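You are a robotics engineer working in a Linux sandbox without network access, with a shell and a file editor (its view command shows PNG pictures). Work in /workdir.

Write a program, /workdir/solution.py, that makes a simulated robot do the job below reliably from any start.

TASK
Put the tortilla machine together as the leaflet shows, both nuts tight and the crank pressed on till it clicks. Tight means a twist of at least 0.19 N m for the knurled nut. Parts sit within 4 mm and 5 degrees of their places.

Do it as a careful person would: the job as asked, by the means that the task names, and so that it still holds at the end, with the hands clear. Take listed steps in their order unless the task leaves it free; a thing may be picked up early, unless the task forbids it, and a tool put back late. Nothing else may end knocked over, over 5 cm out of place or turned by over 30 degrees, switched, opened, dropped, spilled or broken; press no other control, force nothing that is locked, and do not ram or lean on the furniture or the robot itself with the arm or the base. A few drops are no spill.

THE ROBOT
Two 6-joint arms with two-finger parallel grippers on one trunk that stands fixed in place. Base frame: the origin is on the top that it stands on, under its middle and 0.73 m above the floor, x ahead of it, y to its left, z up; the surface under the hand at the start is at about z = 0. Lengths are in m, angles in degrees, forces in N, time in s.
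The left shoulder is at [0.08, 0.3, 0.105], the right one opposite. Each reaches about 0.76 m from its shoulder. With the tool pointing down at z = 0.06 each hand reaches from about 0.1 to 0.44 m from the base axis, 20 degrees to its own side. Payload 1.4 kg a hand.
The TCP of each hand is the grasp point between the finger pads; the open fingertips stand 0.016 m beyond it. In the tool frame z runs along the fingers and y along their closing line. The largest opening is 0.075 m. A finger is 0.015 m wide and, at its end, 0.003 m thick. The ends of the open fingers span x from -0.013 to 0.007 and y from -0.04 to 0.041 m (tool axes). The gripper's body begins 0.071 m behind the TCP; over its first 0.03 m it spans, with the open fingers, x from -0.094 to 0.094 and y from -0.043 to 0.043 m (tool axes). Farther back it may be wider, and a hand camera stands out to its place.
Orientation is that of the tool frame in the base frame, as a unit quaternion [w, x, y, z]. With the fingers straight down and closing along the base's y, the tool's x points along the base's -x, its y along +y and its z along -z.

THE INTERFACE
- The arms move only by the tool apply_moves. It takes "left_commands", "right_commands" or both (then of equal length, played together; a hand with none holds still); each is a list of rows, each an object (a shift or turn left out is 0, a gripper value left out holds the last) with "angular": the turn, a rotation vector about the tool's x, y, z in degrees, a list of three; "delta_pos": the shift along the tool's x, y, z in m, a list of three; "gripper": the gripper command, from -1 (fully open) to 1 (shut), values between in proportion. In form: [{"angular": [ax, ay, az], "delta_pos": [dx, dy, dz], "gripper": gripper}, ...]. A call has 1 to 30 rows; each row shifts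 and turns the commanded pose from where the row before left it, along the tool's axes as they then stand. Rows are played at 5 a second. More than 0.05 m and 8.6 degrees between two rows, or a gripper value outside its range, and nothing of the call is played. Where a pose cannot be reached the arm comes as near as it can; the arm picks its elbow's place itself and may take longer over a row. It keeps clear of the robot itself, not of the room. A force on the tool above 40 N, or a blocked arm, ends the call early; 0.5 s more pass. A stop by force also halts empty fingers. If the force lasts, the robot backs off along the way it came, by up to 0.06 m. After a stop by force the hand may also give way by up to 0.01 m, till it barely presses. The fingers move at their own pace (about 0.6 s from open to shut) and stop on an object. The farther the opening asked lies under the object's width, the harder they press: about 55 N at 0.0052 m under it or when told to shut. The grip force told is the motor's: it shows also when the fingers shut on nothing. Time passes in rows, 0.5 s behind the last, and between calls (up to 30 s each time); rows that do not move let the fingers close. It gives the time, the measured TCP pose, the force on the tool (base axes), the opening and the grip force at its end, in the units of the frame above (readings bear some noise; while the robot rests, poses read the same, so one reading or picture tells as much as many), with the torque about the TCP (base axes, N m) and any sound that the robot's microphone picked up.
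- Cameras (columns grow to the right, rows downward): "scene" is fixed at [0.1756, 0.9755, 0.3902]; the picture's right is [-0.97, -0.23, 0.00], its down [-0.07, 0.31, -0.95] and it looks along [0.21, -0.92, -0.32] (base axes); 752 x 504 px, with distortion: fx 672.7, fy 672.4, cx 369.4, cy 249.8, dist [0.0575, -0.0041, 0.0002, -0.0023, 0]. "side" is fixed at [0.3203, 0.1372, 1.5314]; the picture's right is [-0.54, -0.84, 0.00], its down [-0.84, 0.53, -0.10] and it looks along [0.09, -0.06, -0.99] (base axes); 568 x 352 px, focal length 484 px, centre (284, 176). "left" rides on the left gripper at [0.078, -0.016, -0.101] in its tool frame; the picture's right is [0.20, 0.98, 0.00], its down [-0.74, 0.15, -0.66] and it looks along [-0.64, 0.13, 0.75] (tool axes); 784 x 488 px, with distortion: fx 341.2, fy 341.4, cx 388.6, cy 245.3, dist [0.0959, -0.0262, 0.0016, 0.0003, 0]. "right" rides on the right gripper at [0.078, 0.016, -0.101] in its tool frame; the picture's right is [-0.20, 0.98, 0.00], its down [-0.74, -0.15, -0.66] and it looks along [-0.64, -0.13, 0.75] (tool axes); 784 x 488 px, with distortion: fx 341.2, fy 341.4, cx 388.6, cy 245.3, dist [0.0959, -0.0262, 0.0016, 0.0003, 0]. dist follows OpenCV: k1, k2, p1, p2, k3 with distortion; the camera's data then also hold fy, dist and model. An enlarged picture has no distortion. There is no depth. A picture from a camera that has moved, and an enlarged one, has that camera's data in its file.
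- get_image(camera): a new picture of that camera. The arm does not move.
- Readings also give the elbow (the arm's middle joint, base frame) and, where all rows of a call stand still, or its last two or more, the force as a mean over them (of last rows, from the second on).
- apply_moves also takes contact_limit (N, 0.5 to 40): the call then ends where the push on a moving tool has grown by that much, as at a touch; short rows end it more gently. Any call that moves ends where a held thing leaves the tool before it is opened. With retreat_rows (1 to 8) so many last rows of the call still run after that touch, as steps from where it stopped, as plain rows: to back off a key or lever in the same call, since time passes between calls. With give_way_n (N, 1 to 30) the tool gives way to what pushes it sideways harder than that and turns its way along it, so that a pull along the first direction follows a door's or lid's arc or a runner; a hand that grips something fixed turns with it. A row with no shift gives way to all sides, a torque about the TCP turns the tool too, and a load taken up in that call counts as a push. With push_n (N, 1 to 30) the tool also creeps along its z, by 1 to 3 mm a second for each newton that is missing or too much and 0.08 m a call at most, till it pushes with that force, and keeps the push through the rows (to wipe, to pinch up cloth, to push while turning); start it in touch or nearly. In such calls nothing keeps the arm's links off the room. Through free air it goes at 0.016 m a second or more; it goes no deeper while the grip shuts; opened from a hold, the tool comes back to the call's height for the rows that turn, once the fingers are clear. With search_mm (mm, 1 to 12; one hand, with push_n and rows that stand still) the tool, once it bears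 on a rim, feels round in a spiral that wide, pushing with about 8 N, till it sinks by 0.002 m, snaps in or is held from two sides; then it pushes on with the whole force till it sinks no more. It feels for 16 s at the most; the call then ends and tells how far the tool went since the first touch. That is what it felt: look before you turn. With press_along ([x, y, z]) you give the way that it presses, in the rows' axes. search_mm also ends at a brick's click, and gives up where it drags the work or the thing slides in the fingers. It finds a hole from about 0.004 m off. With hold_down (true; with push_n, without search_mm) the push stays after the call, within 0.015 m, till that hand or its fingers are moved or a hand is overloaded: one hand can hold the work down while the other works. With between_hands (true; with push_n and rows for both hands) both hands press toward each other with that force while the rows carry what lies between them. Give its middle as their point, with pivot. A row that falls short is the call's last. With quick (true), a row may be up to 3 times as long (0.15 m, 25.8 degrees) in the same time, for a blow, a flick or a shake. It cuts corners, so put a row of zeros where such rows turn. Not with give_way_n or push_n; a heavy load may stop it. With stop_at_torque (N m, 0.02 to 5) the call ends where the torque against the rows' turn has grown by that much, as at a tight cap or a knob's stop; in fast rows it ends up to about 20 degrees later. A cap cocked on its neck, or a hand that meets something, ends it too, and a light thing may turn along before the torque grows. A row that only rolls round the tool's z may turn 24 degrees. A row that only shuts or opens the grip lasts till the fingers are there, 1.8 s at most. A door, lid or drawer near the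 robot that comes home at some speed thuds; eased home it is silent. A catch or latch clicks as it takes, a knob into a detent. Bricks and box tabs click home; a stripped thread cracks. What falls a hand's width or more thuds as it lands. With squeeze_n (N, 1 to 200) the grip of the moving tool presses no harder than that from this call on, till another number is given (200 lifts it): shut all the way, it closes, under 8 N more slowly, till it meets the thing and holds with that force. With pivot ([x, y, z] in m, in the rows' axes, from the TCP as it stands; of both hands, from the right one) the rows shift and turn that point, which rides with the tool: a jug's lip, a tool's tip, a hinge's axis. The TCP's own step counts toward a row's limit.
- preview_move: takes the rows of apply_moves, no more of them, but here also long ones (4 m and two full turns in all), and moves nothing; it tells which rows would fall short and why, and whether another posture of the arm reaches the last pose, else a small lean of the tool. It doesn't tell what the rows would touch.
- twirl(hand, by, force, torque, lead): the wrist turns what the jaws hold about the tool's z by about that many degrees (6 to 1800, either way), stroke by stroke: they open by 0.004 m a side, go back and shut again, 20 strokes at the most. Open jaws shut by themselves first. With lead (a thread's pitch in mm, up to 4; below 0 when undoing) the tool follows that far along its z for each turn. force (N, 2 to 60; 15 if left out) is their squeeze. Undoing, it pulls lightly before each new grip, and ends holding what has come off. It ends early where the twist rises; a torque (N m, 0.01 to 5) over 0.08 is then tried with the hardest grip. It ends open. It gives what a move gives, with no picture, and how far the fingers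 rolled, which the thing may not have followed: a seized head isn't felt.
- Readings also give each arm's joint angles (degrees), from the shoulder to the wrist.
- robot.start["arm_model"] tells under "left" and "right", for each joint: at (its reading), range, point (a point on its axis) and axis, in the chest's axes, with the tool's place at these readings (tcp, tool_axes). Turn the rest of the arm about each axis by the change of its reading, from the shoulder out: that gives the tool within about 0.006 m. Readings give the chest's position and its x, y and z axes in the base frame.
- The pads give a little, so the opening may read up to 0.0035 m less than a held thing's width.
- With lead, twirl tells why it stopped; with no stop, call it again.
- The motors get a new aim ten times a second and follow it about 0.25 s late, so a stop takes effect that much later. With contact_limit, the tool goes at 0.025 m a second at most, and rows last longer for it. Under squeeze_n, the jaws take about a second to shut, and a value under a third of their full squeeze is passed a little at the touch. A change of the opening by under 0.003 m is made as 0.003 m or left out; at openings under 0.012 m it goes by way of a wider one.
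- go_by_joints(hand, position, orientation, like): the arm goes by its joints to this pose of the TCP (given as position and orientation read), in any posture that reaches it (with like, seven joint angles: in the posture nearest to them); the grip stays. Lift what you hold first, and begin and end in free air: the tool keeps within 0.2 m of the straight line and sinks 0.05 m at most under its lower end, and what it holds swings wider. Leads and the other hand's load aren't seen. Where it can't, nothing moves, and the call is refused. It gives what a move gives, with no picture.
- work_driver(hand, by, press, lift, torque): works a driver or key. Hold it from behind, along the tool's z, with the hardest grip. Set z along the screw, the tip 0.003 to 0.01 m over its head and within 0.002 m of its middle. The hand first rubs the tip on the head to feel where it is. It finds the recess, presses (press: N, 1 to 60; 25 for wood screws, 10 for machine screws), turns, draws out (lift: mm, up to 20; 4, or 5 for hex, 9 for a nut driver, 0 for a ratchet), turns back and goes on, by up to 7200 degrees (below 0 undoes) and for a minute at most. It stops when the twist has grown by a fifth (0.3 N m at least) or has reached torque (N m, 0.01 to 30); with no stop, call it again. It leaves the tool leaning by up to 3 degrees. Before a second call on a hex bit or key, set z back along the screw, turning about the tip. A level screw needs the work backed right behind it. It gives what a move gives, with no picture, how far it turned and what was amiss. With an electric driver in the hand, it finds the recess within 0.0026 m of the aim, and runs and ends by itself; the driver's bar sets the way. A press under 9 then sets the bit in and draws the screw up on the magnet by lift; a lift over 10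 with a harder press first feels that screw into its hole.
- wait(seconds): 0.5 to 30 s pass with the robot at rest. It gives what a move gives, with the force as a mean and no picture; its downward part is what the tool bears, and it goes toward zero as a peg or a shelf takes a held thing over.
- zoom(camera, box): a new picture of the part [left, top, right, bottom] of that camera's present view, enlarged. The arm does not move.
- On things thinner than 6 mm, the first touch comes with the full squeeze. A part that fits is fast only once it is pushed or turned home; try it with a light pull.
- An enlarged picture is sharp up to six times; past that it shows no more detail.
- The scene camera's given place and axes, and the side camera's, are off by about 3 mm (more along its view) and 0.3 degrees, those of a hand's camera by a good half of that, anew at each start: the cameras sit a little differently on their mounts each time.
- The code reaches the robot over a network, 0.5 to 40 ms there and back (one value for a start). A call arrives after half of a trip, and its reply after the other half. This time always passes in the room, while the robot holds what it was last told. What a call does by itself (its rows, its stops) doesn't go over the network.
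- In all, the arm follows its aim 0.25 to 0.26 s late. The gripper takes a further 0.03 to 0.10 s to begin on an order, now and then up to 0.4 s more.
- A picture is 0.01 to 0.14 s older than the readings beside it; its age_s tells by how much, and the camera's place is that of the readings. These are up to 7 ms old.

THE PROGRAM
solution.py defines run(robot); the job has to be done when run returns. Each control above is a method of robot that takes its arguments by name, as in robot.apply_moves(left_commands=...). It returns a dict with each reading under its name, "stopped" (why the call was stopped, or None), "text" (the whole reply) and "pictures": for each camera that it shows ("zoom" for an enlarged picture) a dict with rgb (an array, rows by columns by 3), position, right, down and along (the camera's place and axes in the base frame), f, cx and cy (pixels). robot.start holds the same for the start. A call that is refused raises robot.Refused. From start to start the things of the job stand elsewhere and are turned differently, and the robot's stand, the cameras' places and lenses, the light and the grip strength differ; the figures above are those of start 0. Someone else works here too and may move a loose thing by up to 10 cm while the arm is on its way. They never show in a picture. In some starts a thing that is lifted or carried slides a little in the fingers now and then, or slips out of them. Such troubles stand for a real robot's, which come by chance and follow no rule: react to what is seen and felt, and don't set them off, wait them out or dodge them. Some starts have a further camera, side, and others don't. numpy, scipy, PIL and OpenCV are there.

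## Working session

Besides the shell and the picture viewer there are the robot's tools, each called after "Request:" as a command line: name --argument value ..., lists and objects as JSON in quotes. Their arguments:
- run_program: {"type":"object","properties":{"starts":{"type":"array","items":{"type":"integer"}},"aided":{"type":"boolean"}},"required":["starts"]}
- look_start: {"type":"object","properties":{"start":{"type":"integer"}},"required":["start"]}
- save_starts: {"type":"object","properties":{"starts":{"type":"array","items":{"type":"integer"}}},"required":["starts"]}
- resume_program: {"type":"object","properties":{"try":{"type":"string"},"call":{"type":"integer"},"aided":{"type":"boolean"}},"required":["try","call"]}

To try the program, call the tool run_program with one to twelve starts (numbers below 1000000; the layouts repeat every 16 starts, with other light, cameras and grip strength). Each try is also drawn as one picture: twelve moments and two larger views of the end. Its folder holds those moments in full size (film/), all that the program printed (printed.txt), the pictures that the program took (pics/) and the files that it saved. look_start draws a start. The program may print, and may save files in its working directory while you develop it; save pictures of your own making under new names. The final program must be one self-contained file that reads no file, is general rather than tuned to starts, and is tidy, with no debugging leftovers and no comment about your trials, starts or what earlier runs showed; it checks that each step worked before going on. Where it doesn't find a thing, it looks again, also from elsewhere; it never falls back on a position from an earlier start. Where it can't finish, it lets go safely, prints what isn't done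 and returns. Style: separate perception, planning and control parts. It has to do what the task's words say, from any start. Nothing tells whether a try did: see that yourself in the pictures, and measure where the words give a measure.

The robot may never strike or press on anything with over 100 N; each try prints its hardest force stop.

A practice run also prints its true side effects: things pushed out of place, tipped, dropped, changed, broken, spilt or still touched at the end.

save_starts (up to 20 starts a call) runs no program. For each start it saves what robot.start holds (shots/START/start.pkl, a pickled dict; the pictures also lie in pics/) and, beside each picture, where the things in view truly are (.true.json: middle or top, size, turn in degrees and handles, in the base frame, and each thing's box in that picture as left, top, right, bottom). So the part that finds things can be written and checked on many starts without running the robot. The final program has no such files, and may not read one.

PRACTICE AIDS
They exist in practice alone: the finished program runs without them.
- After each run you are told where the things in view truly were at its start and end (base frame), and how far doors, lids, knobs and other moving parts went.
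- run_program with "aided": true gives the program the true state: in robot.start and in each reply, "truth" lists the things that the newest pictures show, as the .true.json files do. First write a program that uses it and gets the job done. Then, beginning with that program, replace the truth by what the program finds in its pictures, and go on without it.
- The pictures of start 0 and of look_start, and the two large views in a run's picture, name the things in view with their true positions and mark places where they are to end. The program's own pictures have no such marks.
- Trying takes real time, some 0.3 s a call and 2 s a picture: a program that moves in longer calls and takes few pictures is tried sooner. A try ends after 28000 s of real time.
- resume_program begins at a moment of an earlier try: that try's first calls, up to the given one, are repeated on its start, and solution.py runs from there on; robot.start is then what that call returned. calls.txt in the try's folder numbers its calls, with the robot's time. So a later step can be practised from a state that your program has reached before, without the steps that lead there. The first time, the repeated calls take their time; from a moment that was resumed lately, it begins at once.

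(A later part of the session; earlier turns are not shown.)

```bash
cd /workdir && cat src/i_job.py
```

```text
# =============================================================================
# Control: handling single parts
# =============================================================================

class Lost(Trouble):
    """A part is not where it was believed to be."""

    def __init__(self, thing):
        super().__init__(f"the {thing.kind.name} is not where it was")
        self.thing = thing


class Worker:
    """Looks for parts, takes them and sets them into seats."""

    PARK = np.array([-30, -8, 92, 83, 90, 0.0])
    OUTLOOKS = np.array([[50, -19, 110, 85, 90, 0], [60, -8, 92, 83, 90, 0], [38, 6, 83, 84, 90, 0],
                         [20, -8, 92, 83, 90, 0], [5, 5, 84, 84, 90, 0], [-28, 6, 83, 84, 90, 0],
                         [-25, -19, 110, 85, 90, 0], [-25, -8, 92, 83, 90, 0]], float)
    LEVEL = {"left": np.array([50, -30, 85, 68, 90, 0.0]), "right": np.array([12, -30, 85, 68, 90, 0.0])}
    MOVED, NUDGED, SLID = spread(7, 7, 2, 1, 1, 7), spread(2.5, 2.5, 0.1, 0.05, 0.05, 1), spread(5, 0.5, 5, 2, 8, 2)

    def __init__(self, robot):
        self.world = World(robot.start)
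        self.sight = Sight(self.world, robot.start)
        self.hands = Hands(robot, self.world)
        self.shunned, self.grasp, self.last_seen = set(), None, np.array([0.3, 0.0, 0.0])

    @property
    def frame(self):
        return self.world.all(FRAME)[0]

    # --- moving and looking ---

    def move(self, hand, q, opening=None):
        """Brings a hand to joint angles by a free way."""
        space, widest = Space(self.world, hand, self.world.load(hand)), max(opening or 0, self.world.tools[hand].opening)
        self.hands.travel(hand, space.path(self.hands.wish[hand], q, widest), opening)

    def go(self, hand, q, opening=None):
        """Parks the other hand, and moves this one."""
        if stride(self.hands.wish[other_hand(hand)], self.PARK) > 40 * MM:
            self.move(other_hand(hand), self.PARK)
        self.move(hand, q, opening)

    def look(self, hand, thing=None, slack=None):
        """Takes a picture; tells whether it shows the thing where it is believed to be, or within the slack."""
        view = self.sight.view(hand, self.hands.picture(hand))
        found = self.sight.track_all(hand, view, thing, slack)
        return found is not None and found.taken

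    def shot(self, hand, q):
        self.go(hand, q, 0.0)
        picture = self.hands.picture(hand)
        self.sight.calibrate(hand, picture)
        view = self.sight.view(hand, picture)
        self.sight.track_all(hand, view)
        return Shot(self.sight, hand, view)

    def survey(self):
        """Looks over the whole table and finds the frame and the parts."""
        for hand, tool in self.world.tools.items():
            self.hands.travel(hand, [np.r_[tool.q[0], -2, 88, 82, 90, 0], self.PARK], 0.0)
        shots = [[self.shot(hand, q) for q in (self.LEVEL[hand], *self.OUTLOOKS)] for hand in HANDS]
        self.sight.discover_missing([shot for series in shots for shot in series[1:]])
        self.sight.discover_rack([series[0] for series in shots])
        if self.world.rack is None:
            self.sight.discover_rack([self.shot(hand, self.LEVEL[hand] - [18, 4, 0, 0, 0, 0]) for hand in HANDS])

    # --- taking ---

    def approach(self, thing, seat, grips=None):
        """Brings a hand near a thing and makes sure where it lies; returns the grasp."""
        for _ in range(4):
            grasp = choose_grasp(self.world, thing, seat, grips, self.shunned)
            if grasp is None:
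                return None
            tool, planned = self.world.tools[grasp.hand], self.world.between(self.frame, thing)[0]
            self.go(grasp.hand, tool.joints_at(grasp.poses(tool, thing)[2]), grasp.opening)
            if not self.look(grasp.hand, thing, self.MOVED):
                raise Lost(thing)
            length, angle = gap(planned, self.world.between(self.frame, thing)[0])
            if length < 4 * MM and angle < 6:
                break
        self.hands.glide(grasp.hand, grasp.poses(tool, thing)[1])
        if not self.look(grasp.hand, thing, self.MOVED):
            raise Lost(thing)
        return grasp

    def take(self, thing, grasp):
        """Grips a thing from near by and lifts it."""
        world, hands, hand = self.world, self.hands, grasp.hand
        tool = world.tools[hand]
        hands.settle(hand, grasp.poses(tool, thing)[1], MM, 1)
        hands.glide(hand, grasp.poses(tool, thing)[0], 4 * MM)
        hands.settle(hand, grasp.poses(tool, thing)[0], MM, 1)
        if thing.kind in self.sight.stands:
            world.attach(self.sight.stands[thing.kind], None)
        lifted = grasp.poses(tool, thing)[3]
        excess = hands.set_fingers(hand, 0.0) - grasp.grip.width
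        if not -4 * MM < excess < 2 * MM:
            self.let_go(hand, thing, grasp.grip)
            raise Lost(thing)
        off = to_twist(inverse(tool.pose) @ thing.pose @ grasp.grip.place) * [1, 0, 1, 0, 1, 0]
        world.reset(thing, from_twist(off) @ inverse(grasp.grip.place),
                    grasp.in_part_axes(spread(0.8, 0.3, 0.8, 1.2, 1.2, 1.2)), tool)
        world.loosen(tool, Tool.REST)
        hands.bear(hand, carry(thing.place, thing.kind.shape.centre), -thing.kind.weight * EZ)
        for other in world.things:
            if other.parent is None and other is not self.frame and gap(other.pose, tool.pose)[0] < 0.3:
                world.loosen(other, in_level_axes(other.pose, self.NUDGED))
        hands.glide(hand, lifted, 5 * MM)
        self.check_hold(thing, grasp)

    def check_hold(self, thing, grasp):
        """Looks how the thing now sits in the fingers."""
        self.world.loosen(thing, grasp.in_part_axes(spread(0.3, 0.05, 0.3, 0.2, 0.4, 0.2)))
        if not self.look(grasp.hand, thing, grasp.in_part_axes(self.SLID)):
            raise Lost(thing)

    # --- setting down ---

    def goal(self, thing, seat, grasp, height):
        """The tool's pose at which the thing held is that far from its seat."""
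        return seat.pose(self.frame, grasp.variant, height) @ inverse(thing.place)

    def post_lookout(self, hand, thing):
        """Brings the idle hand to where its camera sees a thing from the other side; tells whether it could."""
        q = choose_lookout(self.world, hand, carry(thing.pose, thing.kind.shape.centre))
        if q is not None:
            self.move(hand, q, 0.0)
        return q is not None

    def line_up(self, thing, seat, grasp, watched):
        """Brings the thing held before its seat, looking and correcting until it is in line."""
        for _ in range(3):
            self.hands.settle(grasp.hand, self.goal(thing, seat, grasp, seat.stops[-1]), 0.8 * MM, 2)
            self.check_hold(thing, grasp)
            if watched:
                self.world.loosen(self.world.tools[grasp.hand], Tool.REST / 2)
                self.look(other_hand(grasp.hand), thing)
            if mismatch(thing.kind, thing.pose, seat.pose(self.frame, grasp.variant, seat.stops[-1])) < seat.play:
                break

    def lower(self, thing, seat, grasp, start, end):
        """Moves the thing held toward its seat; returns the height at which it came to rest."""
        tool, way = self.world.tools[grasp.hand], self.frame.pose[:3, :3] @ seat.way_out
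        count = int(np.ceil((start - end) / (5 * MM)))
        for height in np.linspace(start, end, count + 1)[1:]:
            goal = self.goal(thing, seat, grasp, height)
            self.hands.glide(grasp.hand, goal, 2.5 * MM, pressing=True)
            lag = (tool.pose[:3, 3] - goal[:3, 3]) @ way
            if lag > 2.8 * MM:
                break
        return height + lag

    def wiggle(self, thing, seat, grasp, height):
        """Presses lightly and circles until the thing sinks; tells whether it did."""
        tool, way = self.world.tools[grasp.hand], self.frame.pose[:3, :3] @ unit(seat.way_out)
        first_axis = unit(np.cross(way, [1, 0.3, 0.2]))
        pressed = self.goal(thing, seat, grasp, height - 4 * MM)
        for radius in (1.3 * MM, 2.3 * MM, 3.3 * MM):
            turns = [turn(*angle * way)[:3, :3] for angle in range(0, 361, 36)]
            ring = [pose(radius * axes @ first_axis) @ pressed for axes in turns]
            self.hands.play(grasp.hand, tool.joints_at(np.array(ring + [pressed])), pressing=True)
            if (tool.pose[:3, 3] - pressed[:3, 3]) @ way < 2 * MM:
                return True
        return False

    def insert(self, thing, seat, grasp):
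        """Brings the thing held into its seat."""
        tool = self.world.tools[grasp.hand]
        self.go(grasp.hand, tool.joints_at(self.goal(thing, seat, grasp, seat.stops[0])))
        self.check_hold(thing, grasp)
        watched = False
        for _ in range(4):
            self.line_up(thing, seat, grasp, watched)
            height = self.lower(thing, seat, grasp, seat.stops[-1], grasp.release - MM)
            for _ in range(3):
                if height < grasp.release + seat.play or not self.wiggle(thing, seat, grasp, height):
                    break
                height = self.lower(thing, seat, grasp, height - 2 * MM, grasp.release - MM)
            self.hands.relax(grasp.hand)
            self.check_hold(thing, grasp)
            if mismatch(thing.kind, thing.pose, seat.pose(self.frame, grasp.variant, grasp.release)) < seat.play + 1.5 * MM:
                return
            self.hands.glide(grasp.hand, self.goal(thing, seat, grasp, seat.stops[-1]), 4 * MM)
            watched = watched or self.post_lookout(other_hand(grasp.hand), thing)
        raise Trouble(f"the {seat.name} does not go in")

    def let_go(self, hand, thing, grip):
        """Opens the fingers as far as there is room, and draws the hand back."""
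        tool, space = self.world.tools[hand], Space(self.world, hand, without=[thing])
        openings = [grip.width + spare * MM for spare in (11, 8, 6)]
        opening = next((wide for wide in openings if space.room(tool.q, wide) > 1.5 * MM), grip.width + 4 * MM)
        self.hands.bear(hand)
        self.hands.play(hand, [self.hands.wish[hand]] * 4, opening, pressing=True)
        self.world.loosen(tool, Tool.REST)
        self.withdraw(hand)

    def withdraw(self, hand):
        tool = self.world.tools[hand]
        back = np.array([tool.pose @ shift(z=-step * MM) for step in (6, 12, 18, 25, 32)])
        self.hands.play(hand, tool.joints_at(leaned(tool, back, tool.pose[:3, 3], 12)))

    def bring(self, thing, seat):
        """Takes a thing and leaves it in a seat; tells whether there was a way to do so."""
        grasp = self.approach(thing, seat)
        if grasp is not None:
            self.grasp = grasp
            self.take(thing, grasp)
            self.leave(thing, seat, grasp)
        return grasp is not None

    def leave(self, thing, seat, grasp):
        self.insert(thing, seat, grasp)
        self.world.attach(thing, self.frame)
        self.world.loosen(thing, spread(1, 1, 1 + grasp.release / MM, 1.5, 1.5, 1.5))
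        self.let_go(grasp.hand, thing, grasp.grip)
        thing.place = shift(z=-grasp.release * seat.way_out[2]) @ thing.place
        if not self.look(grasp.hand, thing, spread(2, 2, 3, 3, 3, 3)):
            raise Lost(thing)

    def search(self, near):
        """Looks for what is missing, first from where a point is seen best, then from everywhere."""
        shots, views = [], sorted(((hand, q) for hand in HANDS for q in self.OUTLOOKS),
                                  key=lambda view: blindness(self.world, *view, near * [1, 1, 0]))
        for group, reach in ((views[:3], 0.16), (views[3:7], 0.3), (views[7:], 1.0)):
            for hand, q in sorted(group, key=lambda view: (view[0], view[1][0])):
                if Space(self.world, hand, alone=True).room(q, 0.0) > 10 * MM:
                    shots.append(self.shot(hand, q))
            self.sight.discover_missing(shots, [np.clip([c - reach, c + reach], *ends) for c, ends in zip(near, TABLE)])
            if not self.sight.missing():
                return


def askew(seat):
    """How far the holes for the hopper's pins in a bar lie to the side of where they belong."""
    holes = np.array([[-40, 0, 26.7], [40, 0, 26.7]]) * MM
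    return np.abs(carry(seat.lie(), holes) - carry(seat.home, holes))[:, 1].max()


def mismatch(kind, place, wanted):
    """How far the farthest corner of a part is from where it is wanted."""
    corners = kind.shape.corners
    return np.linalg.norm(carry(nearest_twin(kind, place, wanted), corners) - carry(wanted, corners), axis=1).max()


# =============================================================================
# Control: the leaflet's steps
# =============================================================================

class Job(Worker):
    """Puts the machine together step by step, and tries a step again when it goes wrong."""

    PITCH, SNUG, TIGHT = 1.0 * MM, 0.2, 0.38
    ASKEW, STRAIGHT = spread(0.5, 1, 0.1, 0.2, 0.05, 2), 1.1 * MM

    def __init__(self, robot):
        super().__init__(robot)
        self.seats = leaflet()

    def spare_part(self, seat):
        """The part, not yet built in, that is easiest to bring to a seat."""
        used = [other.part for other in self.seats]
        if all(thing in used for thing in self.world.all(seat.kind)):
            self.search(self.last_seen)
        things = [thing for thing in self.world.all(seat.kind) if thing not in used]
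        if not things:
            raise Trouble(f"no {seat.name} is to be seen")
        grasps = [choose_grasp(self.world, thing, seat) for thing in things]
        return min(((np.inf if grasp is None else grasp.cost, thing) for grasp, thing in zip(grasps, things)), key=first)

    def sits(self, thing, seat):
        """Whether a part has got into its seat, or on from there toward its home."""
        place = inverse(seat.offset()) @ self.world.between(self.frame, thing)[0]
        if thing.kind is CRANK:
            place = nearest_twin(WHITE, place, seat.place)
        start = pose(seat.way_out * seat.early * (seat.way_out[2] < 1)) @ seat.place
        return min(mismatch(thing.kind, place, blend(start, seat.home, share)) for share in np.linspace(0, 1, 30)) < 4.5 * MM

    def fit(self, seat):
        cost, thing = self.spare_part(seat)
        if not self.sits(thing, seat):
            if cost > 9 and seat.kind is not GUARD:
                self.bring(thing, lay_by(self.world, thing))
            if not self.bring(thing, seat):
                raise Trouble(f"the {seat.name} cannot be gripped where it lies")
        if not self.sits(thing, seat):
            raise Trouble(f"the {seat.name} does not sit right")
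        seat.part = thing

    def straighten(self, seat):
        """Sets a bar straight on its wall by gripping it where it should lie."""
        bar, hands = seat.part, self.hands
        level = seat.lie() @ inverse(seat.home)
        there = seat.only(seat.home, shift(level[0, 3]) @ seat.home @ inverse(seat.lie()) @ bar.place, EZ)
        grasp = self.approach(bar, there)
        if grasp is None:
            return
        goal = there.pose(self.frame, grasp.variant) @ grasp.grip.place
        hands.glide(grasp.hand, goal, 4 * MM)
        hands.settle(grasp.hand, goal)
        self.look(grasp.hand, bar)
        hands.settle(grasp.hand, there.pose(self.frame, grasp.variant) @ grasp.grip.place)
        hands.set_fingers(grasp.hand, 0.0)
        self.let_go(grasp.hand, bar, grasp.grip)
        bar.place = there.place @ grasp.variant
        self.world.loosen(bar, self.ASKEW)
        self.look(grasp.hand, bar, 4 * self.ASKEW)

    def screw_down(self, seat, bar_seat, picky):
        """Runs a nut down its stud until it is tight; if picky, it gives up just before when the bar lies askew."""
        nut, hands = seat.part, self.hands
        hand, grip, arc = choose_stroke(self.world, nut)
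        tool, opening, twist = self.world.tools[hand], grip.width + 7 * MM, 0.0
        if len(arc) < 6:
            raise Trouble("there is no room to turn the nut")

        def poses(angles, rise):
            return np.array([upright(nut.pose, nut.pose[2, 3] + rise) @ turn(z=angle) @ grip.place for angle in angles])

        def stroke(fingers, *legs):
            joints = tool.joints_at(np.vstack(legs))
            hands.send(hand, [hands.finger_row(wanted) for wanted in fingers] + hands.rows(hand, joints, quick=True) + [{}],
                       quick=True)
            return hands.reply[hand + "_wrist_torque"][2]

        start = poses(arc[:1], 0)
        self.go(hand, tool.joints_at(leaned(tool, start @ shift(z=-22 * MM), start[0, :3, 3], 12)[0]), opening)
        for count in range(30):
            height = (nut.place - seat.home)[2, 3]
            if count % 3 == 0 or picky and height < 2.2 * MM:
                self.world.loosen(bar_seat.part, self.ASKEW / 4)
                if not self.look(hand, nut, spread(1, 1, 2, 2, 2, 0.1)):
                    raise Lost(nut)
                self.world.loosen(nut, spread(0.05, 0.05, 0.6, 0.1, 0.1, 0.01))
                height = (nut.place - seat.home)[2, 3]
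            if picky and height < 2.2 * MM and askew(bar_seat) > self.STRAIGHT:
                self.withdraw(hand)
                return False
            if count == 0:
                hands.glide(hand, poses(arc[:1], 0)[0], 5 * MM)
            done = 0
            while done < len(arc) - 1:
                length = len(arc) if height > 1.4 * MM else 4 if twist > self.SNUG else 8
                twist = stroke([0.0] * (done == 0), poses(arc[done:done + length + 1][::-2][::-1], -0.6 * MM))
                done += length
                if twist > self.TIGHT and height < 2.5 * MM:
                    hands.relax(hand)
                    self.let_go(hand, nut, grip)
                    return True
            nut.place = shift(z=-min(self.PITCH * np.ptp(arc) / 360, max(height, 0))) @ nut.place
            stroke([opening], poses(arc[-1:], 4 * MM), poses(arc[::-3], 8 * MM), poses(arc[:1], 8 * MM),
                   poses(arc[:1], 4 * MM), poses(arc[:1], 0))
            hands.resume_from_reading(hand, 0.4)
        raise Trouble("the nut does not get tight")

    def tighten(self, seat):
        bar_seat = min((other for other in self.seats if other.kind is BAR), key=lambda other: gap(other.home, seat.home)[0])
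        for corrections_left in (2, 1, 0):
            if self.screw_down(seat, bar_seat, picky=corrections_left > 0):
                return
            self.straighten(bar_seat)

    def push(self, seat, point, direction, forces=()):
        """Pushes a part to its home with the shut fingers, and then with each of the forces."""
        thing, hands = seat.part, self.hands
        home = seat.only(seat.home, pose(seat.home[:3, 3], thing.place[:3, :3]), -direction)
        grasp = self.approach(thing, home, pokes(thing.kind, point, direction, max(forces, default=0)))
        if grasp is None:
            raise Trouble(f"there is no room to push the {seat.name}")
        hand, tool, way = grasp.hand, self.world.tools[grasp.hand], self.frame.pose[:3, :3] @ direction
        start = thing.pose @ grasp.grip.place
        length = (home.pose(self.frame, grasp.variant) - thing.pose)[:3, 3] @ way
        hands.settle(hand, pose(-4 * MM * way) @ start, MM, 1)
        for depth in np.linspace(0, length + 3 * MM, 2 + int(length / (5 * MM))):
            hands.glide(hand, pose(depth * way) @ start, 2.5 * MM, pressing=True)
            self.felt(hand, depth, (tool.pose - start)[:3, 3] @ way)
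            if depth - (tool.pose - start)[:3, 3] @ way > 4 * MM:
                break
        for force in forces:
            hands.bear(hand, carry(inverse(grasp.grip.place), np.array(point) * MM), -force * way)
            hands.play(hand, [tool.q] * 3, pressing=True, lead=False)
            self.felt(hand, force * MM, (tool.pose - start)[:3, 3] @ way)
        hands.bear(hand)
        hands.relax(hand)
        thing.place = pose(direction * ((tool.pose - start)[:3, 3] @ way)) @ thing.place
        self.world.loosen(thing, spread(2, 2, 1, 1, 1, 1))
        hands.glide(hand, pose(-5 * MM * way) @ tool.pose, 4 * MM)
        self.withdraw(hand)
        if not self.look(hand, thing, spread(5, 5, 2, 3, 3, 3)):
            raise Lost(thing)

    def felt(self, *a):
        pass

    def step(self, seat):
        if seat.part is None:
            self.fit(seat)
        if seat.kind is NUT:
            self.tighten(seat)
        elif seat.kind is SLIDE:
            self.push(seat, (-61.8, 0, 17), EX)
        elif seat.kind is CRANK:
            self.push(seat, (0, -26, 0), EY, (4, 8, 12, 16, 20, 24, 28))

    def recover(self, trouble):
        """Gets the hands free after something went wrong."""
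        for hand, tool in self.world.tools.items():
            thing = self.world.load(hand)
            if thing is None:
                continue
            if self.hands.set_fingers(hand, 0.0) < self.grasp.grip.width - 4 * MM or self.grasp.grip.width < 5 * MM and isinstance(trouble, Lost):
                self.last_seen = thing.pose[:3, 3]
                self.world.forget(thing)
                self.hands.bear(hand)
            else:
                self.shunned.add((hand, self.grasp.grip))
                spot = lay_by(self.world, thing)
                grasp = choose_put(self.world, thing, spot, self.grasp)
                if grasp is None:
                    raise Trouble(f"there is no place to set the {thing.kind.name} down")
                self.leave(thing, spot, grasp)
        if isinstance(trouble, Lost) and trouble.thing in self.world.things:
            self.last_seen = trouble.thing.pose[:3, 3]
            self.world.forget(trouble.thing)
            for seat in self.seats:
                seat.part = None if seat.part is trouble.thing else seat.part

    def complete(self, seat):
        """Carries out one step; tells whether it got done."""
        trouble = None
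        for _ in range(4):
            try:
                if trouble is not None:
                    self.recover(trouble)
                self.step(seat)
                return True
            except Trouble as new_trouble:
                trouble = new_trouble
                print(f"{seat.name}: {trouble}")
        return False
```

```bash
cd /workdir && cat src/g_plan.py src/h_control.py
```

```text
# =============================================================================
# Planning: clearance and paths
# =============================================================================

JOINT_LEVERS = np.array([5.5, 5.5, 5.5, 4.5, 4.0, 4.0]) * MM
AMPLE = 12 * MM


def stride(a, b):
    """About how far the hand travels between two sets of joint angles."""
    return np.linalg.norm((a - b) * JOINT_LEVERS, axis=-1)


def skin(shape, edge_count, spot_count):
    return np.vstack([points[::max(1, len(points) // count)]
                      for points, count in ((shape.points, edge_count), (shape.spots, spot_count))])


FINGERS = skin(Shape(gripper_shape(0.02).solids[1:4]), 130, 50) + [0, 0.01, 0]
PALM = skin(Shape([box((-94, 10), (-60, 60), (-78, -49)), box((-95, -15), (-29, 29), (-166, -78)),
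                   box((72, 98), (-31, 31), (-124, -95)), box((-15, 72), (-14, 14), (-135, -108))]), 260, 160)
WRIST_PARTS = skin(Shape([box((-30, 74), (-35, 35), (-35, 38)), turned(2, [(-30, 30), (96, 30)], centre=(74, 0))]), 70, 110)
FOREARM_END = skin(Shape([box((150, 245), (-32, 32), (28, 92))]), 30, 20)

TRUNK = Shape([turned(2, [(0, 60), (50, 60), (108, 44)], sides=12),
               tapered([((-22, 22), (-22, 22), 108), ((-190, -146), (-22, 22), 450)])], spacing=0.1)
ARM_FOOT = Shape([turned(2, [(0, 62), (160, 62)], sides=12)], spacing=0.1)
RACK_ROOM = [Shape([Solid((solid.corners[:, None] / MM + 10 * np.vstack([np.eye(3), -np.eye(3)])).reshape(-1, 3))], spacing=0.1)
             for solid in RACK.shape.solids if solid.corners[:, 0].min() < -0.25]


def hand_points(opening):
    """Points on the gripper in the tool's axes, and the extra room that each is given."""
    finger = FINGERS - [0, opening / 2, 0]
    return np.vstack([finger, finger * [1, -1, 1], PALM]), np.r_[np.zeros(2 * len(finger)), np.full(len(PALM), 3 * MM)]


def overreach(points):
    """How far points stand out toward the back of the table, where the leaflet leans."""
    return np.max(points[:, 0] - 0.51 - 0.3 * points[:, 2])


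class Space:
    """Tells how much room a hand, and what it holds, has among the known things."""

    def __init__(self, world, hand, load=None, without=(), alone=False):
        self.tool = world.tools[hand]
        self.load = np.zeros((0, 3)) if load is None else carry(load.place, skin(load.kind.shape, 300, 100))
        things = [(thing.kind.shape, thing.pose) for thing in world.things if thing is not load and thing not in without]
        things += [(gripper_at(75), tool.pose) for tool in world.tools.values() if tool is not self.tool and not alone]
        things += [(TRUNK, np.eye(4))] + [(ARM_FOOT, shift(*arm_base(name)[:2])) for name in HANDS]
        things += [(shape, world.rack) for shape in RACK_ROOM if world.rack is not None]
        self.things = [(shape, inverse(place), carry(place, shape.centre)) for shape, place in things]

    def points(self, q, opening):
        frames = arm_frames(self.tool.hand, self.tool.true_joints(q))
        points, margins = hand_points(opening)
        points = np.vstack([carry(frames[-1] @ self.tool.place, np.vstack([points, self.load])),
                            carry(frames[2], WRIST_PARTS), carry(frames[1], FOREARM_END)]) + self.tool.offset
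        return points, np.r_[margins, np.zeros(len(self.load)), np.full(len(WRIST_PARTS) + len(FOREARM_END), 3 * MM)]

    def room(self, q, opening, enough=-1.0):
        """The least clearance, up to AMPLE; the search ends once it is under enough."""
        points, margins = self.points(q, opening)
        least = min(AMPLE, np.min(points[:, 2] - margins))
        low, high = points.min(axis=0), points.max(axis=0)
        for shape, back, middle in self.things:
            if least < enough:
                break
            if np.linalg.norm(middle - np.clip(middle, low, high)) < shape.radius + AMPLE:
                local = carry(back, points)
                near = np.all(np.abs(local - shape.centre) < shape.half_size + least + 5 * MM, axis=1)
                if near.any():
                    least = min(least, np.min(-shape.depth(local[near]) - margins[near]))
        return least

    def overreach(self, q):
        return overreach(self.points(q, 0.04)[0])

    def waypoints(self, start, goal):
        """Postures above the ends, and then at random ever wider about the way."""
        ends = self.tool.pose_at(start), self.tool.pose_at(goal)
        yield from self.tool.joints_at(np.array([shift(z=rise) @ end for rise in (0.04, 0.09) for end in ends]))
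        for size in np.linspace(0.4, 2.5, 500):
            share = np.clip(DICE.uniform(-0.3, 1.3), 0, 1)
            yield start + share * (goal - start) + size * DICE.normal((0, -9, -3, -3, 0, 0), (9, 10, 12, 12, 7, 14))

    def path(self, start, goal, opening):
        """Joint angles to pass through from start to goal: two trees grow from the ends until they meet."""
        ends = [(q, self.room(q, opening) - MM) for q in (start, goal)]
        farthest = max(self.overreach(start), self.overreach(goal), 0) + 12 * MM

        def free(q):
            need = min(AMPLE - MM, *(room + 0.2 * stride(q, end) for end, room in ends))
            return self.room(q, opening, need) >= need and self.overreach(q) < farthest

        def steps(a, b):
            return np.linspace(a, b, 2 + int(stride(a, b) / (7 * MM)))[1:]

        def grow(tree, target):
            route = min(tree, key=lambda route: stride(route[-1], target))
            way = steps(route[-1], target)
            reached = len(list(itertools.takewhile(free, way)))
            if reached == len(way) or reached > 2:
                tree.append(route + [target if reached == len(way) else way[reached * 3 // 4]])
            return reached == len(way)

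        def shortened(route):
            points = [q for a, b in zip(route, route[1:]) for q in np.linspace(a, b, 3, False)] + route[-1:]
            kept = [0]
            while kept[-1] < len(points) - 1:
                kept.append(next((k for k in range(len(points) - 1, kept[-1] + 1, -1)
                                  if all(map(free, DICE.permutation(steps(points[kept[-1]], points[k]))))), kept[-1] + 1))
            return [points[k] for k in kept]

        trees = [[start]], [[goal]]
        if all(map(free, DICE.permutation(steps(start, goal)))):
            return [goal]
        for count, target in enumerate(self.waypoints(start, goal)):
            near, far = trees[count % 2], trees[1 - count % 2]
            size = len(near)
            if slack(target) > 3:
                grow(near, target)
            if len(near) > size and grow(far, near[-1][-1]):
                return shortened(shortened(trees[1][-1] + trees[0][-1][-2::-1])[::-1])[1:]
        raise Trouble(f"no free way for the {self.tool.hand} hand")


def blindness(world, hand, q, point):
    """How poorly a point is seen from those joint angles."""
    ray = carry(inverse(world.tools[hand].pose_at(q) @ world.cameras[hand].place), point)
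    return np.linalg.norm(ray) + 0.4 * np.linalg.norm(unit(ray) - unit([0, -0.3, 1]))


def choose_lookout(world, hand, point):
    """Joint angles from which an idle hand sees a point well and keeps to its side of the other arm, or None."""
    side, busy, space = side_of(hand), world.tools[other_hand(hand)], Space(world, hand)
    border = np.max(side * Space(world, busy.hand, world.load(busy.hand)).points(busy.q, busy.opening)[0][:, 1])
    postures = [np.r_[yaw, reach, swing, roll] for yaw, reach, swing, roll in itertools.product(
        range(-20, 61, 10), ((-19, 110, 85), (-8, 92, 83), (8, 81, 84), (-2, 95, 68)), (75, 90, 105), range(-60, 61, 30))]
    for q in sorted(postures, key=lambda q: blindness(world, hand, q, point)):
        if (np.min(side * space.points(q, 0.0)[0][:, 1]) > border + 25 * MM
                and space.overreach(q) < 0 and space.room(q, 0.0, AMPLE) >= AMPLE):
            return q
    return None


# =============================================================================
# Planning: grips
# =============================================================================

class Grip:
    """The tool's pose in a part's axes, and the part's width there."""

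    def __init__(self, place, width, cost):
        self.place, self.width, self.cost = place, width, cost


def pinches(point, across, width, depth, cost=0.0):
    """Grips from all sides on a point (mm), closing along a direction, the tips that far past the point."""
    across = unit(across)
    aside = unit(np.cross(across, EY if abs(across[1]) < 0.9 else EX))
    for sign, angle in itertools.product(SIDES, range(0, 360, 10)):
        axes = np.c_[aside, sign * across, np.cross(aside, sign * across)]
        yield Grip(pose(np.array(point) * MM, axes) @ turn(y=angle) @ at(2, 0, depth - 15.5), width * MM, cost)


def round_pinches(point, axis, width, depth, cost=0.0):
    for angle in range(0, 180, 12):
        yield from pinches(point, turn(*angle * np.eye(3)[axis])[:3, 0], width, depth, cost)


def clear_of_part(kind, grip, opening, room):
    points, margins = hand_points(opening)
    points = carry(grip.place, points)
    near = np.all(np.abs(points - kind.shape.centre) < kind.shape.half_size + 4 * MM, axis=1)
    return np.min(-kind.shape.depth(points[near]) - margins[near], initial=1) > room


@functools.lru_cache(maxsize=None)
def grips_of(kind):
    sets = {
        "roller": lambda: [round_pinches((0, 5, 0), 1, 46, 11), round_pinches((0, 5, 0), 1, 46, 6, 0.6)],
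        "bearing bar": lambda: [pinches((x, 0, 22.8), EY, 18, depth, abs(x) / 20 + (8 - depth) / 5)
                                for x in (0, -14, 14, -36, 36) for depth in (8, 5)],
        "nut": lambda: [round_pinches((0, 0, 10), 2, 24.8, 5)],
        "gear guard": lambda: [pinches((x, -4, 96.8), EY, 12, depth, abs(x) / 60 + (16 - depth) / 8)
                               for x in (-36, -24, 24, 36) for depth in (16, 11, 7)]
        + [pinches((x, 0, z), EY, 4, 5, 0.6) for x in (-45, 45) for z in (80, 68, 56)],
        "hopper": lambda: [pinches((0, side * 49.55, 44), EY, 3, 9, 0.3) for side in SIDES]
        + [pinches((side * 35.4, y, 44), EX, 3, 9, abs(y) / 30) for side in SIDES for y in (0, -18, 18)],
        "lid": lambda: [round_pinches((0, 0, 29.5), 2, 25.4, 8)],
        "slide": lambda: [pinches((-59, 0, 21), EY, 38.4, 7), pinches((-59, 0, 22), EX, 5.8, 9)],
        "crank": lambda: [round_pinches((0, -11, 0), 1, 20.1, 5), round_pinches((52.2, -44, 0), 1, 20, 5, 1.0)],
    }
    return [grip for grip in itertools.chain(*sets["roller" if kind in (WHITE, BLUE) else kind.name]())
            if clear_of_part(kind, grip, grip.width + 4 * MM, 0.8 * MM)]


def pokes(kind, point, direction, force):
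    """Poses of the shut fingers, in a part's axes, whose tips push on a point (mm); the harder, the straighter."""
    aside = unit(np.cross(direction, EZ if abs(direction[2]) < 0.9 else EX))
    straight = pose(rotation=np.c_[aside, np.cross(direction, aside), direction])
    tips, grips = hand_points(0.0)[0], []
    for slant, bearing, roll in itertools.product((20, 35, 47, 58, 68), range(0, 360, 20), range(0, 360, 30)):
        place = straight @ turn(z=bearing) @ turn(y=slant) @ turn(z=roll - bearing)
        points = carry(place, tips)
        foremost = points[(points @ direction > np.max(points[tips[:, 2] > 0] @ direction) - MM) & (tips[:, 2] > 0)]
        grip = Grip(pose(np.array(point) * MM - foremost.mean(axis=0)) @ place, 0.0, (1 + force / 8) * (slant / 45) ** 2)
        if clear_of_part(kind, grip, 0.0, -1.2 * MM):
            grips.append(grip)
    return grips


class Seat:
    """Where a part goes in the machine's axes, and how it gets there.

    It comes in against way_out, halts for a look at each of the stops, and may be let go early.
    The variants are the poses that count as the same, each with its cost. The seat lies where
    the parts in the bearing seats have come to lie; a part is driven on from it to its home.
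    """

    def __init__(self, name, kind, place, stops, way_out=EZ, early=0.0, variants=None, home=(0, 0, 0), bearers=(), play=2.0):
        self.name, self.kind, self.place, self.bearers, self.play = name, kind, place, bearers, play * MM
        self.stops, self.way_out, self.early = np.array(stops) * MM, np.array(way_out, float), early * MM
        self.variants = variants or [(same, 0.0) for same in kind.same]
        self.home, self.part = at(*home) @ place, None

    def lie(self):
        """The pose of the part that is in this seat; of those that look the same, the one most like its home."""
        return nearest_twin(self.kind, self.part.place, self.home)

    def offset(self):
        """The level shift and turn by which the bearing parts together lie off their homes."""
        if not self.bearers or not all(seat.part for seat in self.bearers):
            return np.eye(4)
        homes = np.vstack([carry(seat.home, seat.kind.shape.corners) for seat in self.bearers])[:, :2]
        lies = np.vstack([carry(seat.lie(), seat.kind.shape.corners) for seat in self.bearers])[:, :2]
        moments = (homes - homes.mean(axis=0)).T @ lies
        angle = np.degrees(np.arctan2(moments[0, 1] - moments[1, 0], np.trace(moments)))
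        return shift(*lies.mean(axis=0)) @ turn(z=angle) @ shift(*-homes.mean(axis=0))

    def pose(self, frame, variant, height=0.0):
        return frame.pose @ self.offset() @ pose(self.way_out * height) @ self.place @ variant

    def only(self, place, like, way_out):
        """A seat at that place, for the part that is already here, turned the way it is."""
        return Seat(self.name, self.kind, place, (10,), way_out, variants=[(inverse(place) @ like, 0.0)], bearers=self.bearers)


def leaned(tool, poses, pivot, most):
    """The poses, tipped outward about a point by as little as brings them into reach."""
    axis, out = unit(np.cross(pivot - arm_base(tool.hand), EZ)), poses.copy()
    for angle in np.linspace(most, 0, 5):
        tipped = pose(pivot) @ turn(*angle * axis) @ pose(-pivot) @ poses
        good = slack(tool.joints_at(tipped)) > 3
        out[good] = tipped[good]
    return out


def posture_costs(tool, poses):
    """Joint angles for tool poses, and a cost for nearness to the joints' limits and for leaning."""
    q = tool.joints_at(poses)
    margin = slack(q)
    lean = np.degrees(np.arccos(np.clip(-poses[..., 2, 2], -1, 1)))
    camera_height = (poses @ [0.097, 0, -0.095, 1])[..., 2]
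    cost = (lean / 45) ** 2 + 2 * ramp(margin, 14, 2) ** 2 + 2 * ramp(q[..., 2], 45, 15) ** 2
    return q, np.where((margin > 2) & (camera_height > 12 * MM) & (lean < 85), cost, np.inf)


def crowding(room, least=0.7 * MM):
    return np.inf if room < least else 3 * ramp(room, 7 * MM, 0) ** 2 + 3 * ramp(room, 2.5 * MM, 0)


class Grasp:
    """A hand and a grip with which a part can be taken and brought to a seat."""

    NEAR, BACK, LIFT, SPARE = 16 * MM, 45 * MM, 28 * MM, 14 * MM

    def __init__(self, hand, grip, variant, release, cost):
        self.hand, self.grip, self.variant, self.release, self.cost = hand, grip, variant, release, cost

    @property
    def opening(self):
        return self.grip.width and self.grip.width + self.SPARE

    def poses(self, tool, thing):
        return taking_poses(tool, thing.pose, self.grip.place[None])[0]

    def in_part_axes(self, cov):
        """A covariance given about the tool's axes, in those of the part held."""
        return adjoint(self.grip.place) @ cov @ adjoint(self.grip.place).T


def taking_poses(tool, part, places):
    """For each grip, the tool's poses on the part, near it, back from it for a look, and with the part lifted."""
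    tools, origin = part @ places, part[:3, 3]
    return np.stack([tools, leaned(tool, tools @ shift(z=-Grasp.NEAR), origin, 4),
                     leaned(tool, tools @ shift(z=-Grasp.BACK), tools[0, :3, 3], 16),
                     leaned(tool, shift(z=Grasp.LIFT) @ tools, origin + Grasp.LIFT * EZ, 8)], axis=1)


def taking_cost(space, grip, joints):
    cost = 0.0
    for q in joints:
        cost = max(cost, crowding(space.room(q, grip.width and grip.width + Grasp.SPARE, 0)))
        if cost == np.inf:
            return cost
    return cost + ramp(max(space.overreach(q) for q in joints[[0, 3]]), 0, 0.1) * 6


def leaving_cost(space, seat, grip, tool):
    """The cost of letting go at the seat, and how far short of it that has to be."""
    best, hover = (np.inf, 0.0), space.tool.joints_at(pose(seat.way_out * seat.stops[0]) @ tool)
    if space.room(hover, grip.width, 3 * MM) < 3 * MM:
        return best
    for release in np.arange(0, seat.early + 0.1 * MM, 1.5 * MM):
        there = pose(seat.way_out * release) @ tool
        poses = np.array([there, pose(seat.way_out * 8 * MM) @ there, there @ shift(z=-10 * MM), there @ shift(z=-25 * MM)])
        cost = 0.0
        for q in space.tool.joints_at(poses):
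            cost = max(cost, crowding(space.room(q, grip.width + 4 * MM, 0)) if slack(q) > 0 else np.inf)
            if cost == np.inf:
                break
        best = min(best, (cost + release / (4 * MM), release))
        if cost < 0.4:
            break
    return best


def choose_grasp(world, thing, seat, grips=None, shunned=()):
    """The cheapest way to take a thing where it lies and bring it to a seat, or None."""
    grips, frame = grips or grips_of(thing.kind), world.all(FRAME)[0]
    places, own = np.array([grip.place for grip in grips]), np.array([grip.cost for grip in grips])
    options, spaces, taking = [], {}, {}
    for hand, tool in world.tools.items():
        spaces[hand] = Space(world, hand, without=[thing], alone=True)
        taking[hand], costs = posture_costs(tool, taking_poses(tool, thing.pose, places))
        costs = own + np.maximum(costs[:, 0], 0.5 * costs.max(axis=1)) + [3 * ((hand, grip) in shunned) for grip in grips]
        usable = np.flatnonzero(np.isfinite(costs))
        for variant, extra in seat.variants:
            goals = np.array([seat.pose(frame, variant, height) for height in (0, seat.stops[0])])
            totals = costs[usable] + extra + posture_costs(tool, goals @ places[usable, None])[1].max(axis=1)
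            options += [(total, hand, k, variant) for total, k in zip(totals, usable) if np.isfinite(total)]
    best, taken, tests = Grasp(None, None, None, 0.0, np.inf), {}, 0
    for total, hand, k, variant in sorted(options, key=first):
        if total > best.cost or tests > (500 if best.hand else 2500):
            break
        if (hand, k) not in taken:
            taken[hand, k] = taking_cost(spaces[hand], grips[k], taking[hand][k])
            tests += 1
        total += taken[hand, k]
        if total < best.cost:
            extra, release = leaving_cost(spaces[hand], seat, grips[k], seat.pose(frame, variant) @ grips[k].place)
            tests += 1
            if total + extra < best.cost:
                best = Grasp(hand, grips[k], variant, release, total + extra)
    return best if best.hand else None


def choose_put(world, thing, seat, grasp):
    """The cheapest way to leave a thing that is already held at a seat, or None."""
    frame, tool, hold = world.all(FRAME)[0], world.tools[grasp.hand], inverse(thing.place)
    space, options = Space(world, grasp.hand, without=[thing], alone=True), []
    for variant, extra in seat.variants:
        goals = np.array([seat.pose(frame, variant, height) for height in (0, seat.stops[0])]) @ hold
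        cost = extra + posture_costs(tool, goals)[1].max()
        if np.isfinite(cost):
            extra, release = leaving_cost(space, seat, grasp.grip, goals[0])
            options.append(Grasp(grasp.hand, grasp.grip, variant, release, cost + extra))
    return min((option for option in options if np.isfinite(option.cost)), key=lambda option: option.cost, default=None)


def widest_arc(space, nut, grip):
    """The turns of a nut's pose (degrees, clockwise) over the widest arc that a hand can follow in that grip."""
    angles = np.arange(180, -180, -6)
    joints = space.tool.joints_at(np.array([nut @ turn(z=angle) @ grip.place for angle in angles]))
    good = np.array([slack(q) > 5 and space.room(q, grip.width + 6 * MM, 0) > 0.5 * MM for q in joints])
    runs = [list(run) for fine, run in itertools.groupby(range(2 * len(angles)), lambda k: good[k % len(angles)]) if fine]
    return 180 - 6 * np.array(max(runs, key=len, default=[])[:29])


def choose_stroke(world, nut):
    """The hand, the grip and the arc for turning a nut that stands on its stud."""
    options = []
    for hand, lean in itertools.product(HANDS, (14, 22, 30)):
        grip = Grip(at(z=11) @ turn(y=180 - lean) @ at(2, 0, -10.5), 24.8 * MM, lean / 3)
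        arc = widest_arc(Space(world, hand, without=[nut], alone=True), upright(nut.pose, nut.pose[2, 3]), grip)
        options.append((grip.cost - 6 * len(arc), hand, grip, arc))
    return min(options, key=first)[1:]


def lay_by(world, thing):
    """A seat on the bare table where a part can be set down, best as it will lie in the machine."""
    frame, kind, spots = world.all(FRAME)[0], thing.kind, []
    others = [(other.kind.shape, inverse(other.pose)) for other in world.things if other is not thing]
    for x, y in itertools.product(np.arange(0.15, 0.47, 0.03), np.arange(-0.2, 0.21, 0.05)):
        for yaw in range(-180, 180, 30):
            place = shift(x, y) @ turn(z=yaw) @ kind.rests[0]
            points = carry(place, skin(kind.shape, 40, 20)) * [1, 1, 0] + [0, 0, 4 * MM]
            if all(shape.depth(carry(back, points)).max() < -18 * MM for shape, back in others):
                askew = min(gap(turn(z=yaw), same)[1] for same in kind.same) if kind is not NUT else 0
                spots.append((inverse(frame.pose) @ place, askew / 20 + 8 * abs(x - 0.18)))
    return Seat("free spot", kind, np.eye(4), (16,), variants=sorted(spots, key=lambda spot: spot[1])[:90], play=10)


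def spins(axis, angles, cost):
    return [(turn(*angle * np.eye(3)[axis]), cost(angle)) for angle in angles]


def leaflet():
    """The seats in the leaflet's order; nuts, slide and crank are first set down short of their homes."""
    rolled = spins(1, range(-180, 180, 15), lambda angle: min(abs(angle) / 6, 5))
    turned_nut = spins(2, range(0, 360, 15), lambda angle: 0.0)
    swung = spins(1, range(-30, 211, 15), lambda angle: abs(angle - 90) / 90)
    white = Seat("white roller", WHITE, at(SLOT_X, 0, AXLE_Z), (58, 31), variants=rolled)
    blue = Seat("blue roller", BLUE, at(-SLOT_X, 0, AXLE_Z), (58, 31), early=7.5, variants=rolled)
    bars = [Seat("bearing bar", BAR, at(0, side * WALL_Y, WALL_TOP - 18.9), (34, 22.5), early=4.5) for side in SIDES]
    nuts = [Seat("nut", NUT, at(0, side * WALL_Y, BAR_TOP + 6.4), (17, 7), variants=turned_nut, home=-6.4 * EZ)
            for side in SIDES]
    guard = Seat("gear guard", GUARD, at(0, 95.1, 11.8), (52, 41.5), early=13.5)
    hopper = Seat("hopper", HOPPER, at(0, 0, BAR_TOP - 8), (26, 11.5), bearers=bars)
    lid = Seat("lid", LID, at(0, 0, BAR_TOP + 36.2), (22, 11), bearers=[hopper])
    slide = Seat("slide", SLIDE, at(-50, 0, 11.8), (80, 68), way_out=(-1, 0, 0.12), early=12, home=46.7 * EX)
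    crank = Seat("crank", CRANK, at(SLOT_X, -87, AXLE_Z), (28, 17), way_out=-EY, early=1.5, variants=swung, home=8 * EY,
                 bearers=[white])
    return [white, blue, *bars, *nuts, guard, hopper, lid, slide, crank]


# =============================================================================
# Control: moving the hands and taking pictures
# =============================================================================

class Trouble(Exception):
    """A step went wrong; it may be tried again."""


class Hands:
    """Sends rows to the robot and keeps the world up to date with its readings."""

    FRICTION = np.array([0.25, 0.28, 0.18, 0.22, 0.28, 0.28])
    DITHER, FULL_OPENING = 0.5, 0.075

    def __init__(self, robot, world):
        self.robot, self.world, self.reply = robot, world, robot.start
        self.aim = {hand: read_pose(robot.start, hand) for hand in HANDS}
        self.wish = {hand: world.tools[hand].q for hand in HANDS}
        self.lead = {hand: np.zeros(6) for hand in HANDS}
        self.burden = {hand: (np.zeros(3), np.zeros(3)) for hand in HANDS}

    def call(self, control, **arguments):
        try:
            self.reply = getattr(self.robot, control)(**arguments)
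        except self.robot.Refused as refusal:
            raise Trouble(f"the robot refused a move ({refusal})") from refusal
        self.world.follow_reply(self.reply)
        return self.reply

    def bear(self, hand, point=np.zeros(3), force=np.zeros(3)):
        """From the next rows on, the soft joints brace themselves against a force on a point of the tool."""
        self.burden[hand] = point, force

    def command(self, hand):
        """The pose to be commanded so that the arm comes to the joint angles wished."""
        q = self.wish[hand]
        return forward(hand, q + self.lead[hand] - yielding(hand, q, *self.burden[hand]))

    def resume_from_reading(self, hand, share):
        """Shifts the belief about the commanded pose toward where the arm has come to rest."""
        self.wish[hand] = self.world.tools[hand].q
        self.aim[hand] = blend(self.aim[hand], self.command(hand), share)

    def rows(self, hand, joints, lead=True, quick=False):
        """Rows through those joint angles, each joint led by as much as its friction holds it back."""
        if slack(np.array(joints)).min() < -2:
            raise Trouble("a pose is out of reach")
        rows = []
        for q in joints:
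            self.lead[hand] = lead * np.clip(self.lead[hand] + 2 * (q - self.wish[hand]), -self.FRICTION, self.FRICTION)
            self.wish[hand] = q
            start, goal = self.aim[hand], self.command(hand)
            length, angle = gap(start, goal)
            for share in np.linspace(0, 1, 2 + int(max(length / 0.045, angle / (24 if quick else 8))))[1:]:
                step = to_twist(inverse(self.aim[hand]) @ blend(start, goal, share))
                self.aim[hand] = self.aim[hand] @ from_twist(step)
                rows.append({"delta_pos": step[:3].tolist(), "angular": np.degrees(step[3:]).tolist()})
        return rows

    def finger_row(self, opening):
        return {"gripper": float(np.clip(1 - 2 * opening / self.FULL_OPENING, -1, 1))}

    def send(self, hand, rows, **options):
        for first in range(0, len(rows), 30):
            stopped = self.call("apply_moves", **{hand + "_commands": rows[first:first + 30]}, **options)["stopped"]
            if stopped:
                self.lead[hand], self.wish[hand] = np.zeros(6), self.world.tools[hand].q
                self.aim[hand] = forward(hand, self.wish[hand])
                raise Trouble(f"the {hand} hand was stopped ({stopped})")

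    def play(self, hand, joints, opening=None, pressing=False, lead=True):
        """Moves through joint angles; unless it presses on something, an error that is left is made up for later."""
        rows = self.rows(hand, joints, lead)
        if opening is not None:
            rows[0].update(self.finger_row(opening))
        self.send(hand, rows)
        if not pressing:
            astray = gap(forward(hand, self.wish[hand]), forward(hand, self.world.tools[hand].q))[0]
            self.resume_from_reading(hand, 0.4 if astray < 2 * MM else 0.9)

    def travel(self, hand, path, opening=None, pace=34 * MM):
        """Follows a path of joint angles, starting and ending gently."""
        joints = []
        for a, b in zip([self.wish[hand], *path], path):
            count = int(stride(a, b) / pace) + 3
            shares = np.cumsum(np.minimum(np.minimum(np.arange(count) + 1, count - np.arange(count)), 3))
            joints += [a + share / shares[-1] * (b - a) for share in shares]
        self.play(hand, joints, opening)

    def glide(self, hand, goal, pace=8 * MM, **options):
        """Moves the tool along a straight line to a true pose."""
        tool = self.world.tools[hand]
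        start = tool.pose_at(self.wish[hand])
        length, angle = gap(start, goal)
        shares = np.linspace(0, 1, 2 + int(max(length, angle * 2 * MM) / pace))[1:]
        self.play(hand, tool.joints_at(np.array([blend(start, goal, share) for share in shares])), **options)

    def settle(self, hand, goal, within=0.5 * MM, tries=3):
        """Brings the tool to a true pose exactly; a fading dither frees the joints of their friction."""
        tool = self.world.tools[hand]
        if gap(tool.pose, goal)[0] > 5 * MM:
            self.glide(hand, goal)
        for _ in range(tries):
            length, angle = gap(tool.pose, goal)
            if length < within and angle < 0.4:
                break
            dither = self.DITHER * np.linspace(1, 0, 7) * (-1) ** np.arange(7)
            self.play(hand, tool.joints_at(goal) + dither[:, None] * [1, 1, -1, 1, 1, 1], lead=False)

    def relax(self, hand):
        """Takes back the part of the command that only presses."""
        self.play(hand, [self.world.tools[hand].q] * 2, lead=False)

    def set_fingers(self, hand, opening):
        """Opens or shuts the fingers and returns the opening that they come to."""
        self.send(hand, [self.finger_row(opening), {}])
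        return self.reply[hand + "_opening"]

    def picture(self, hand):
        picture = self.robot.get_image(camera=hand)["pictures"][hand]
        self.world.follow_picture(hand, picture)
        return picture
```

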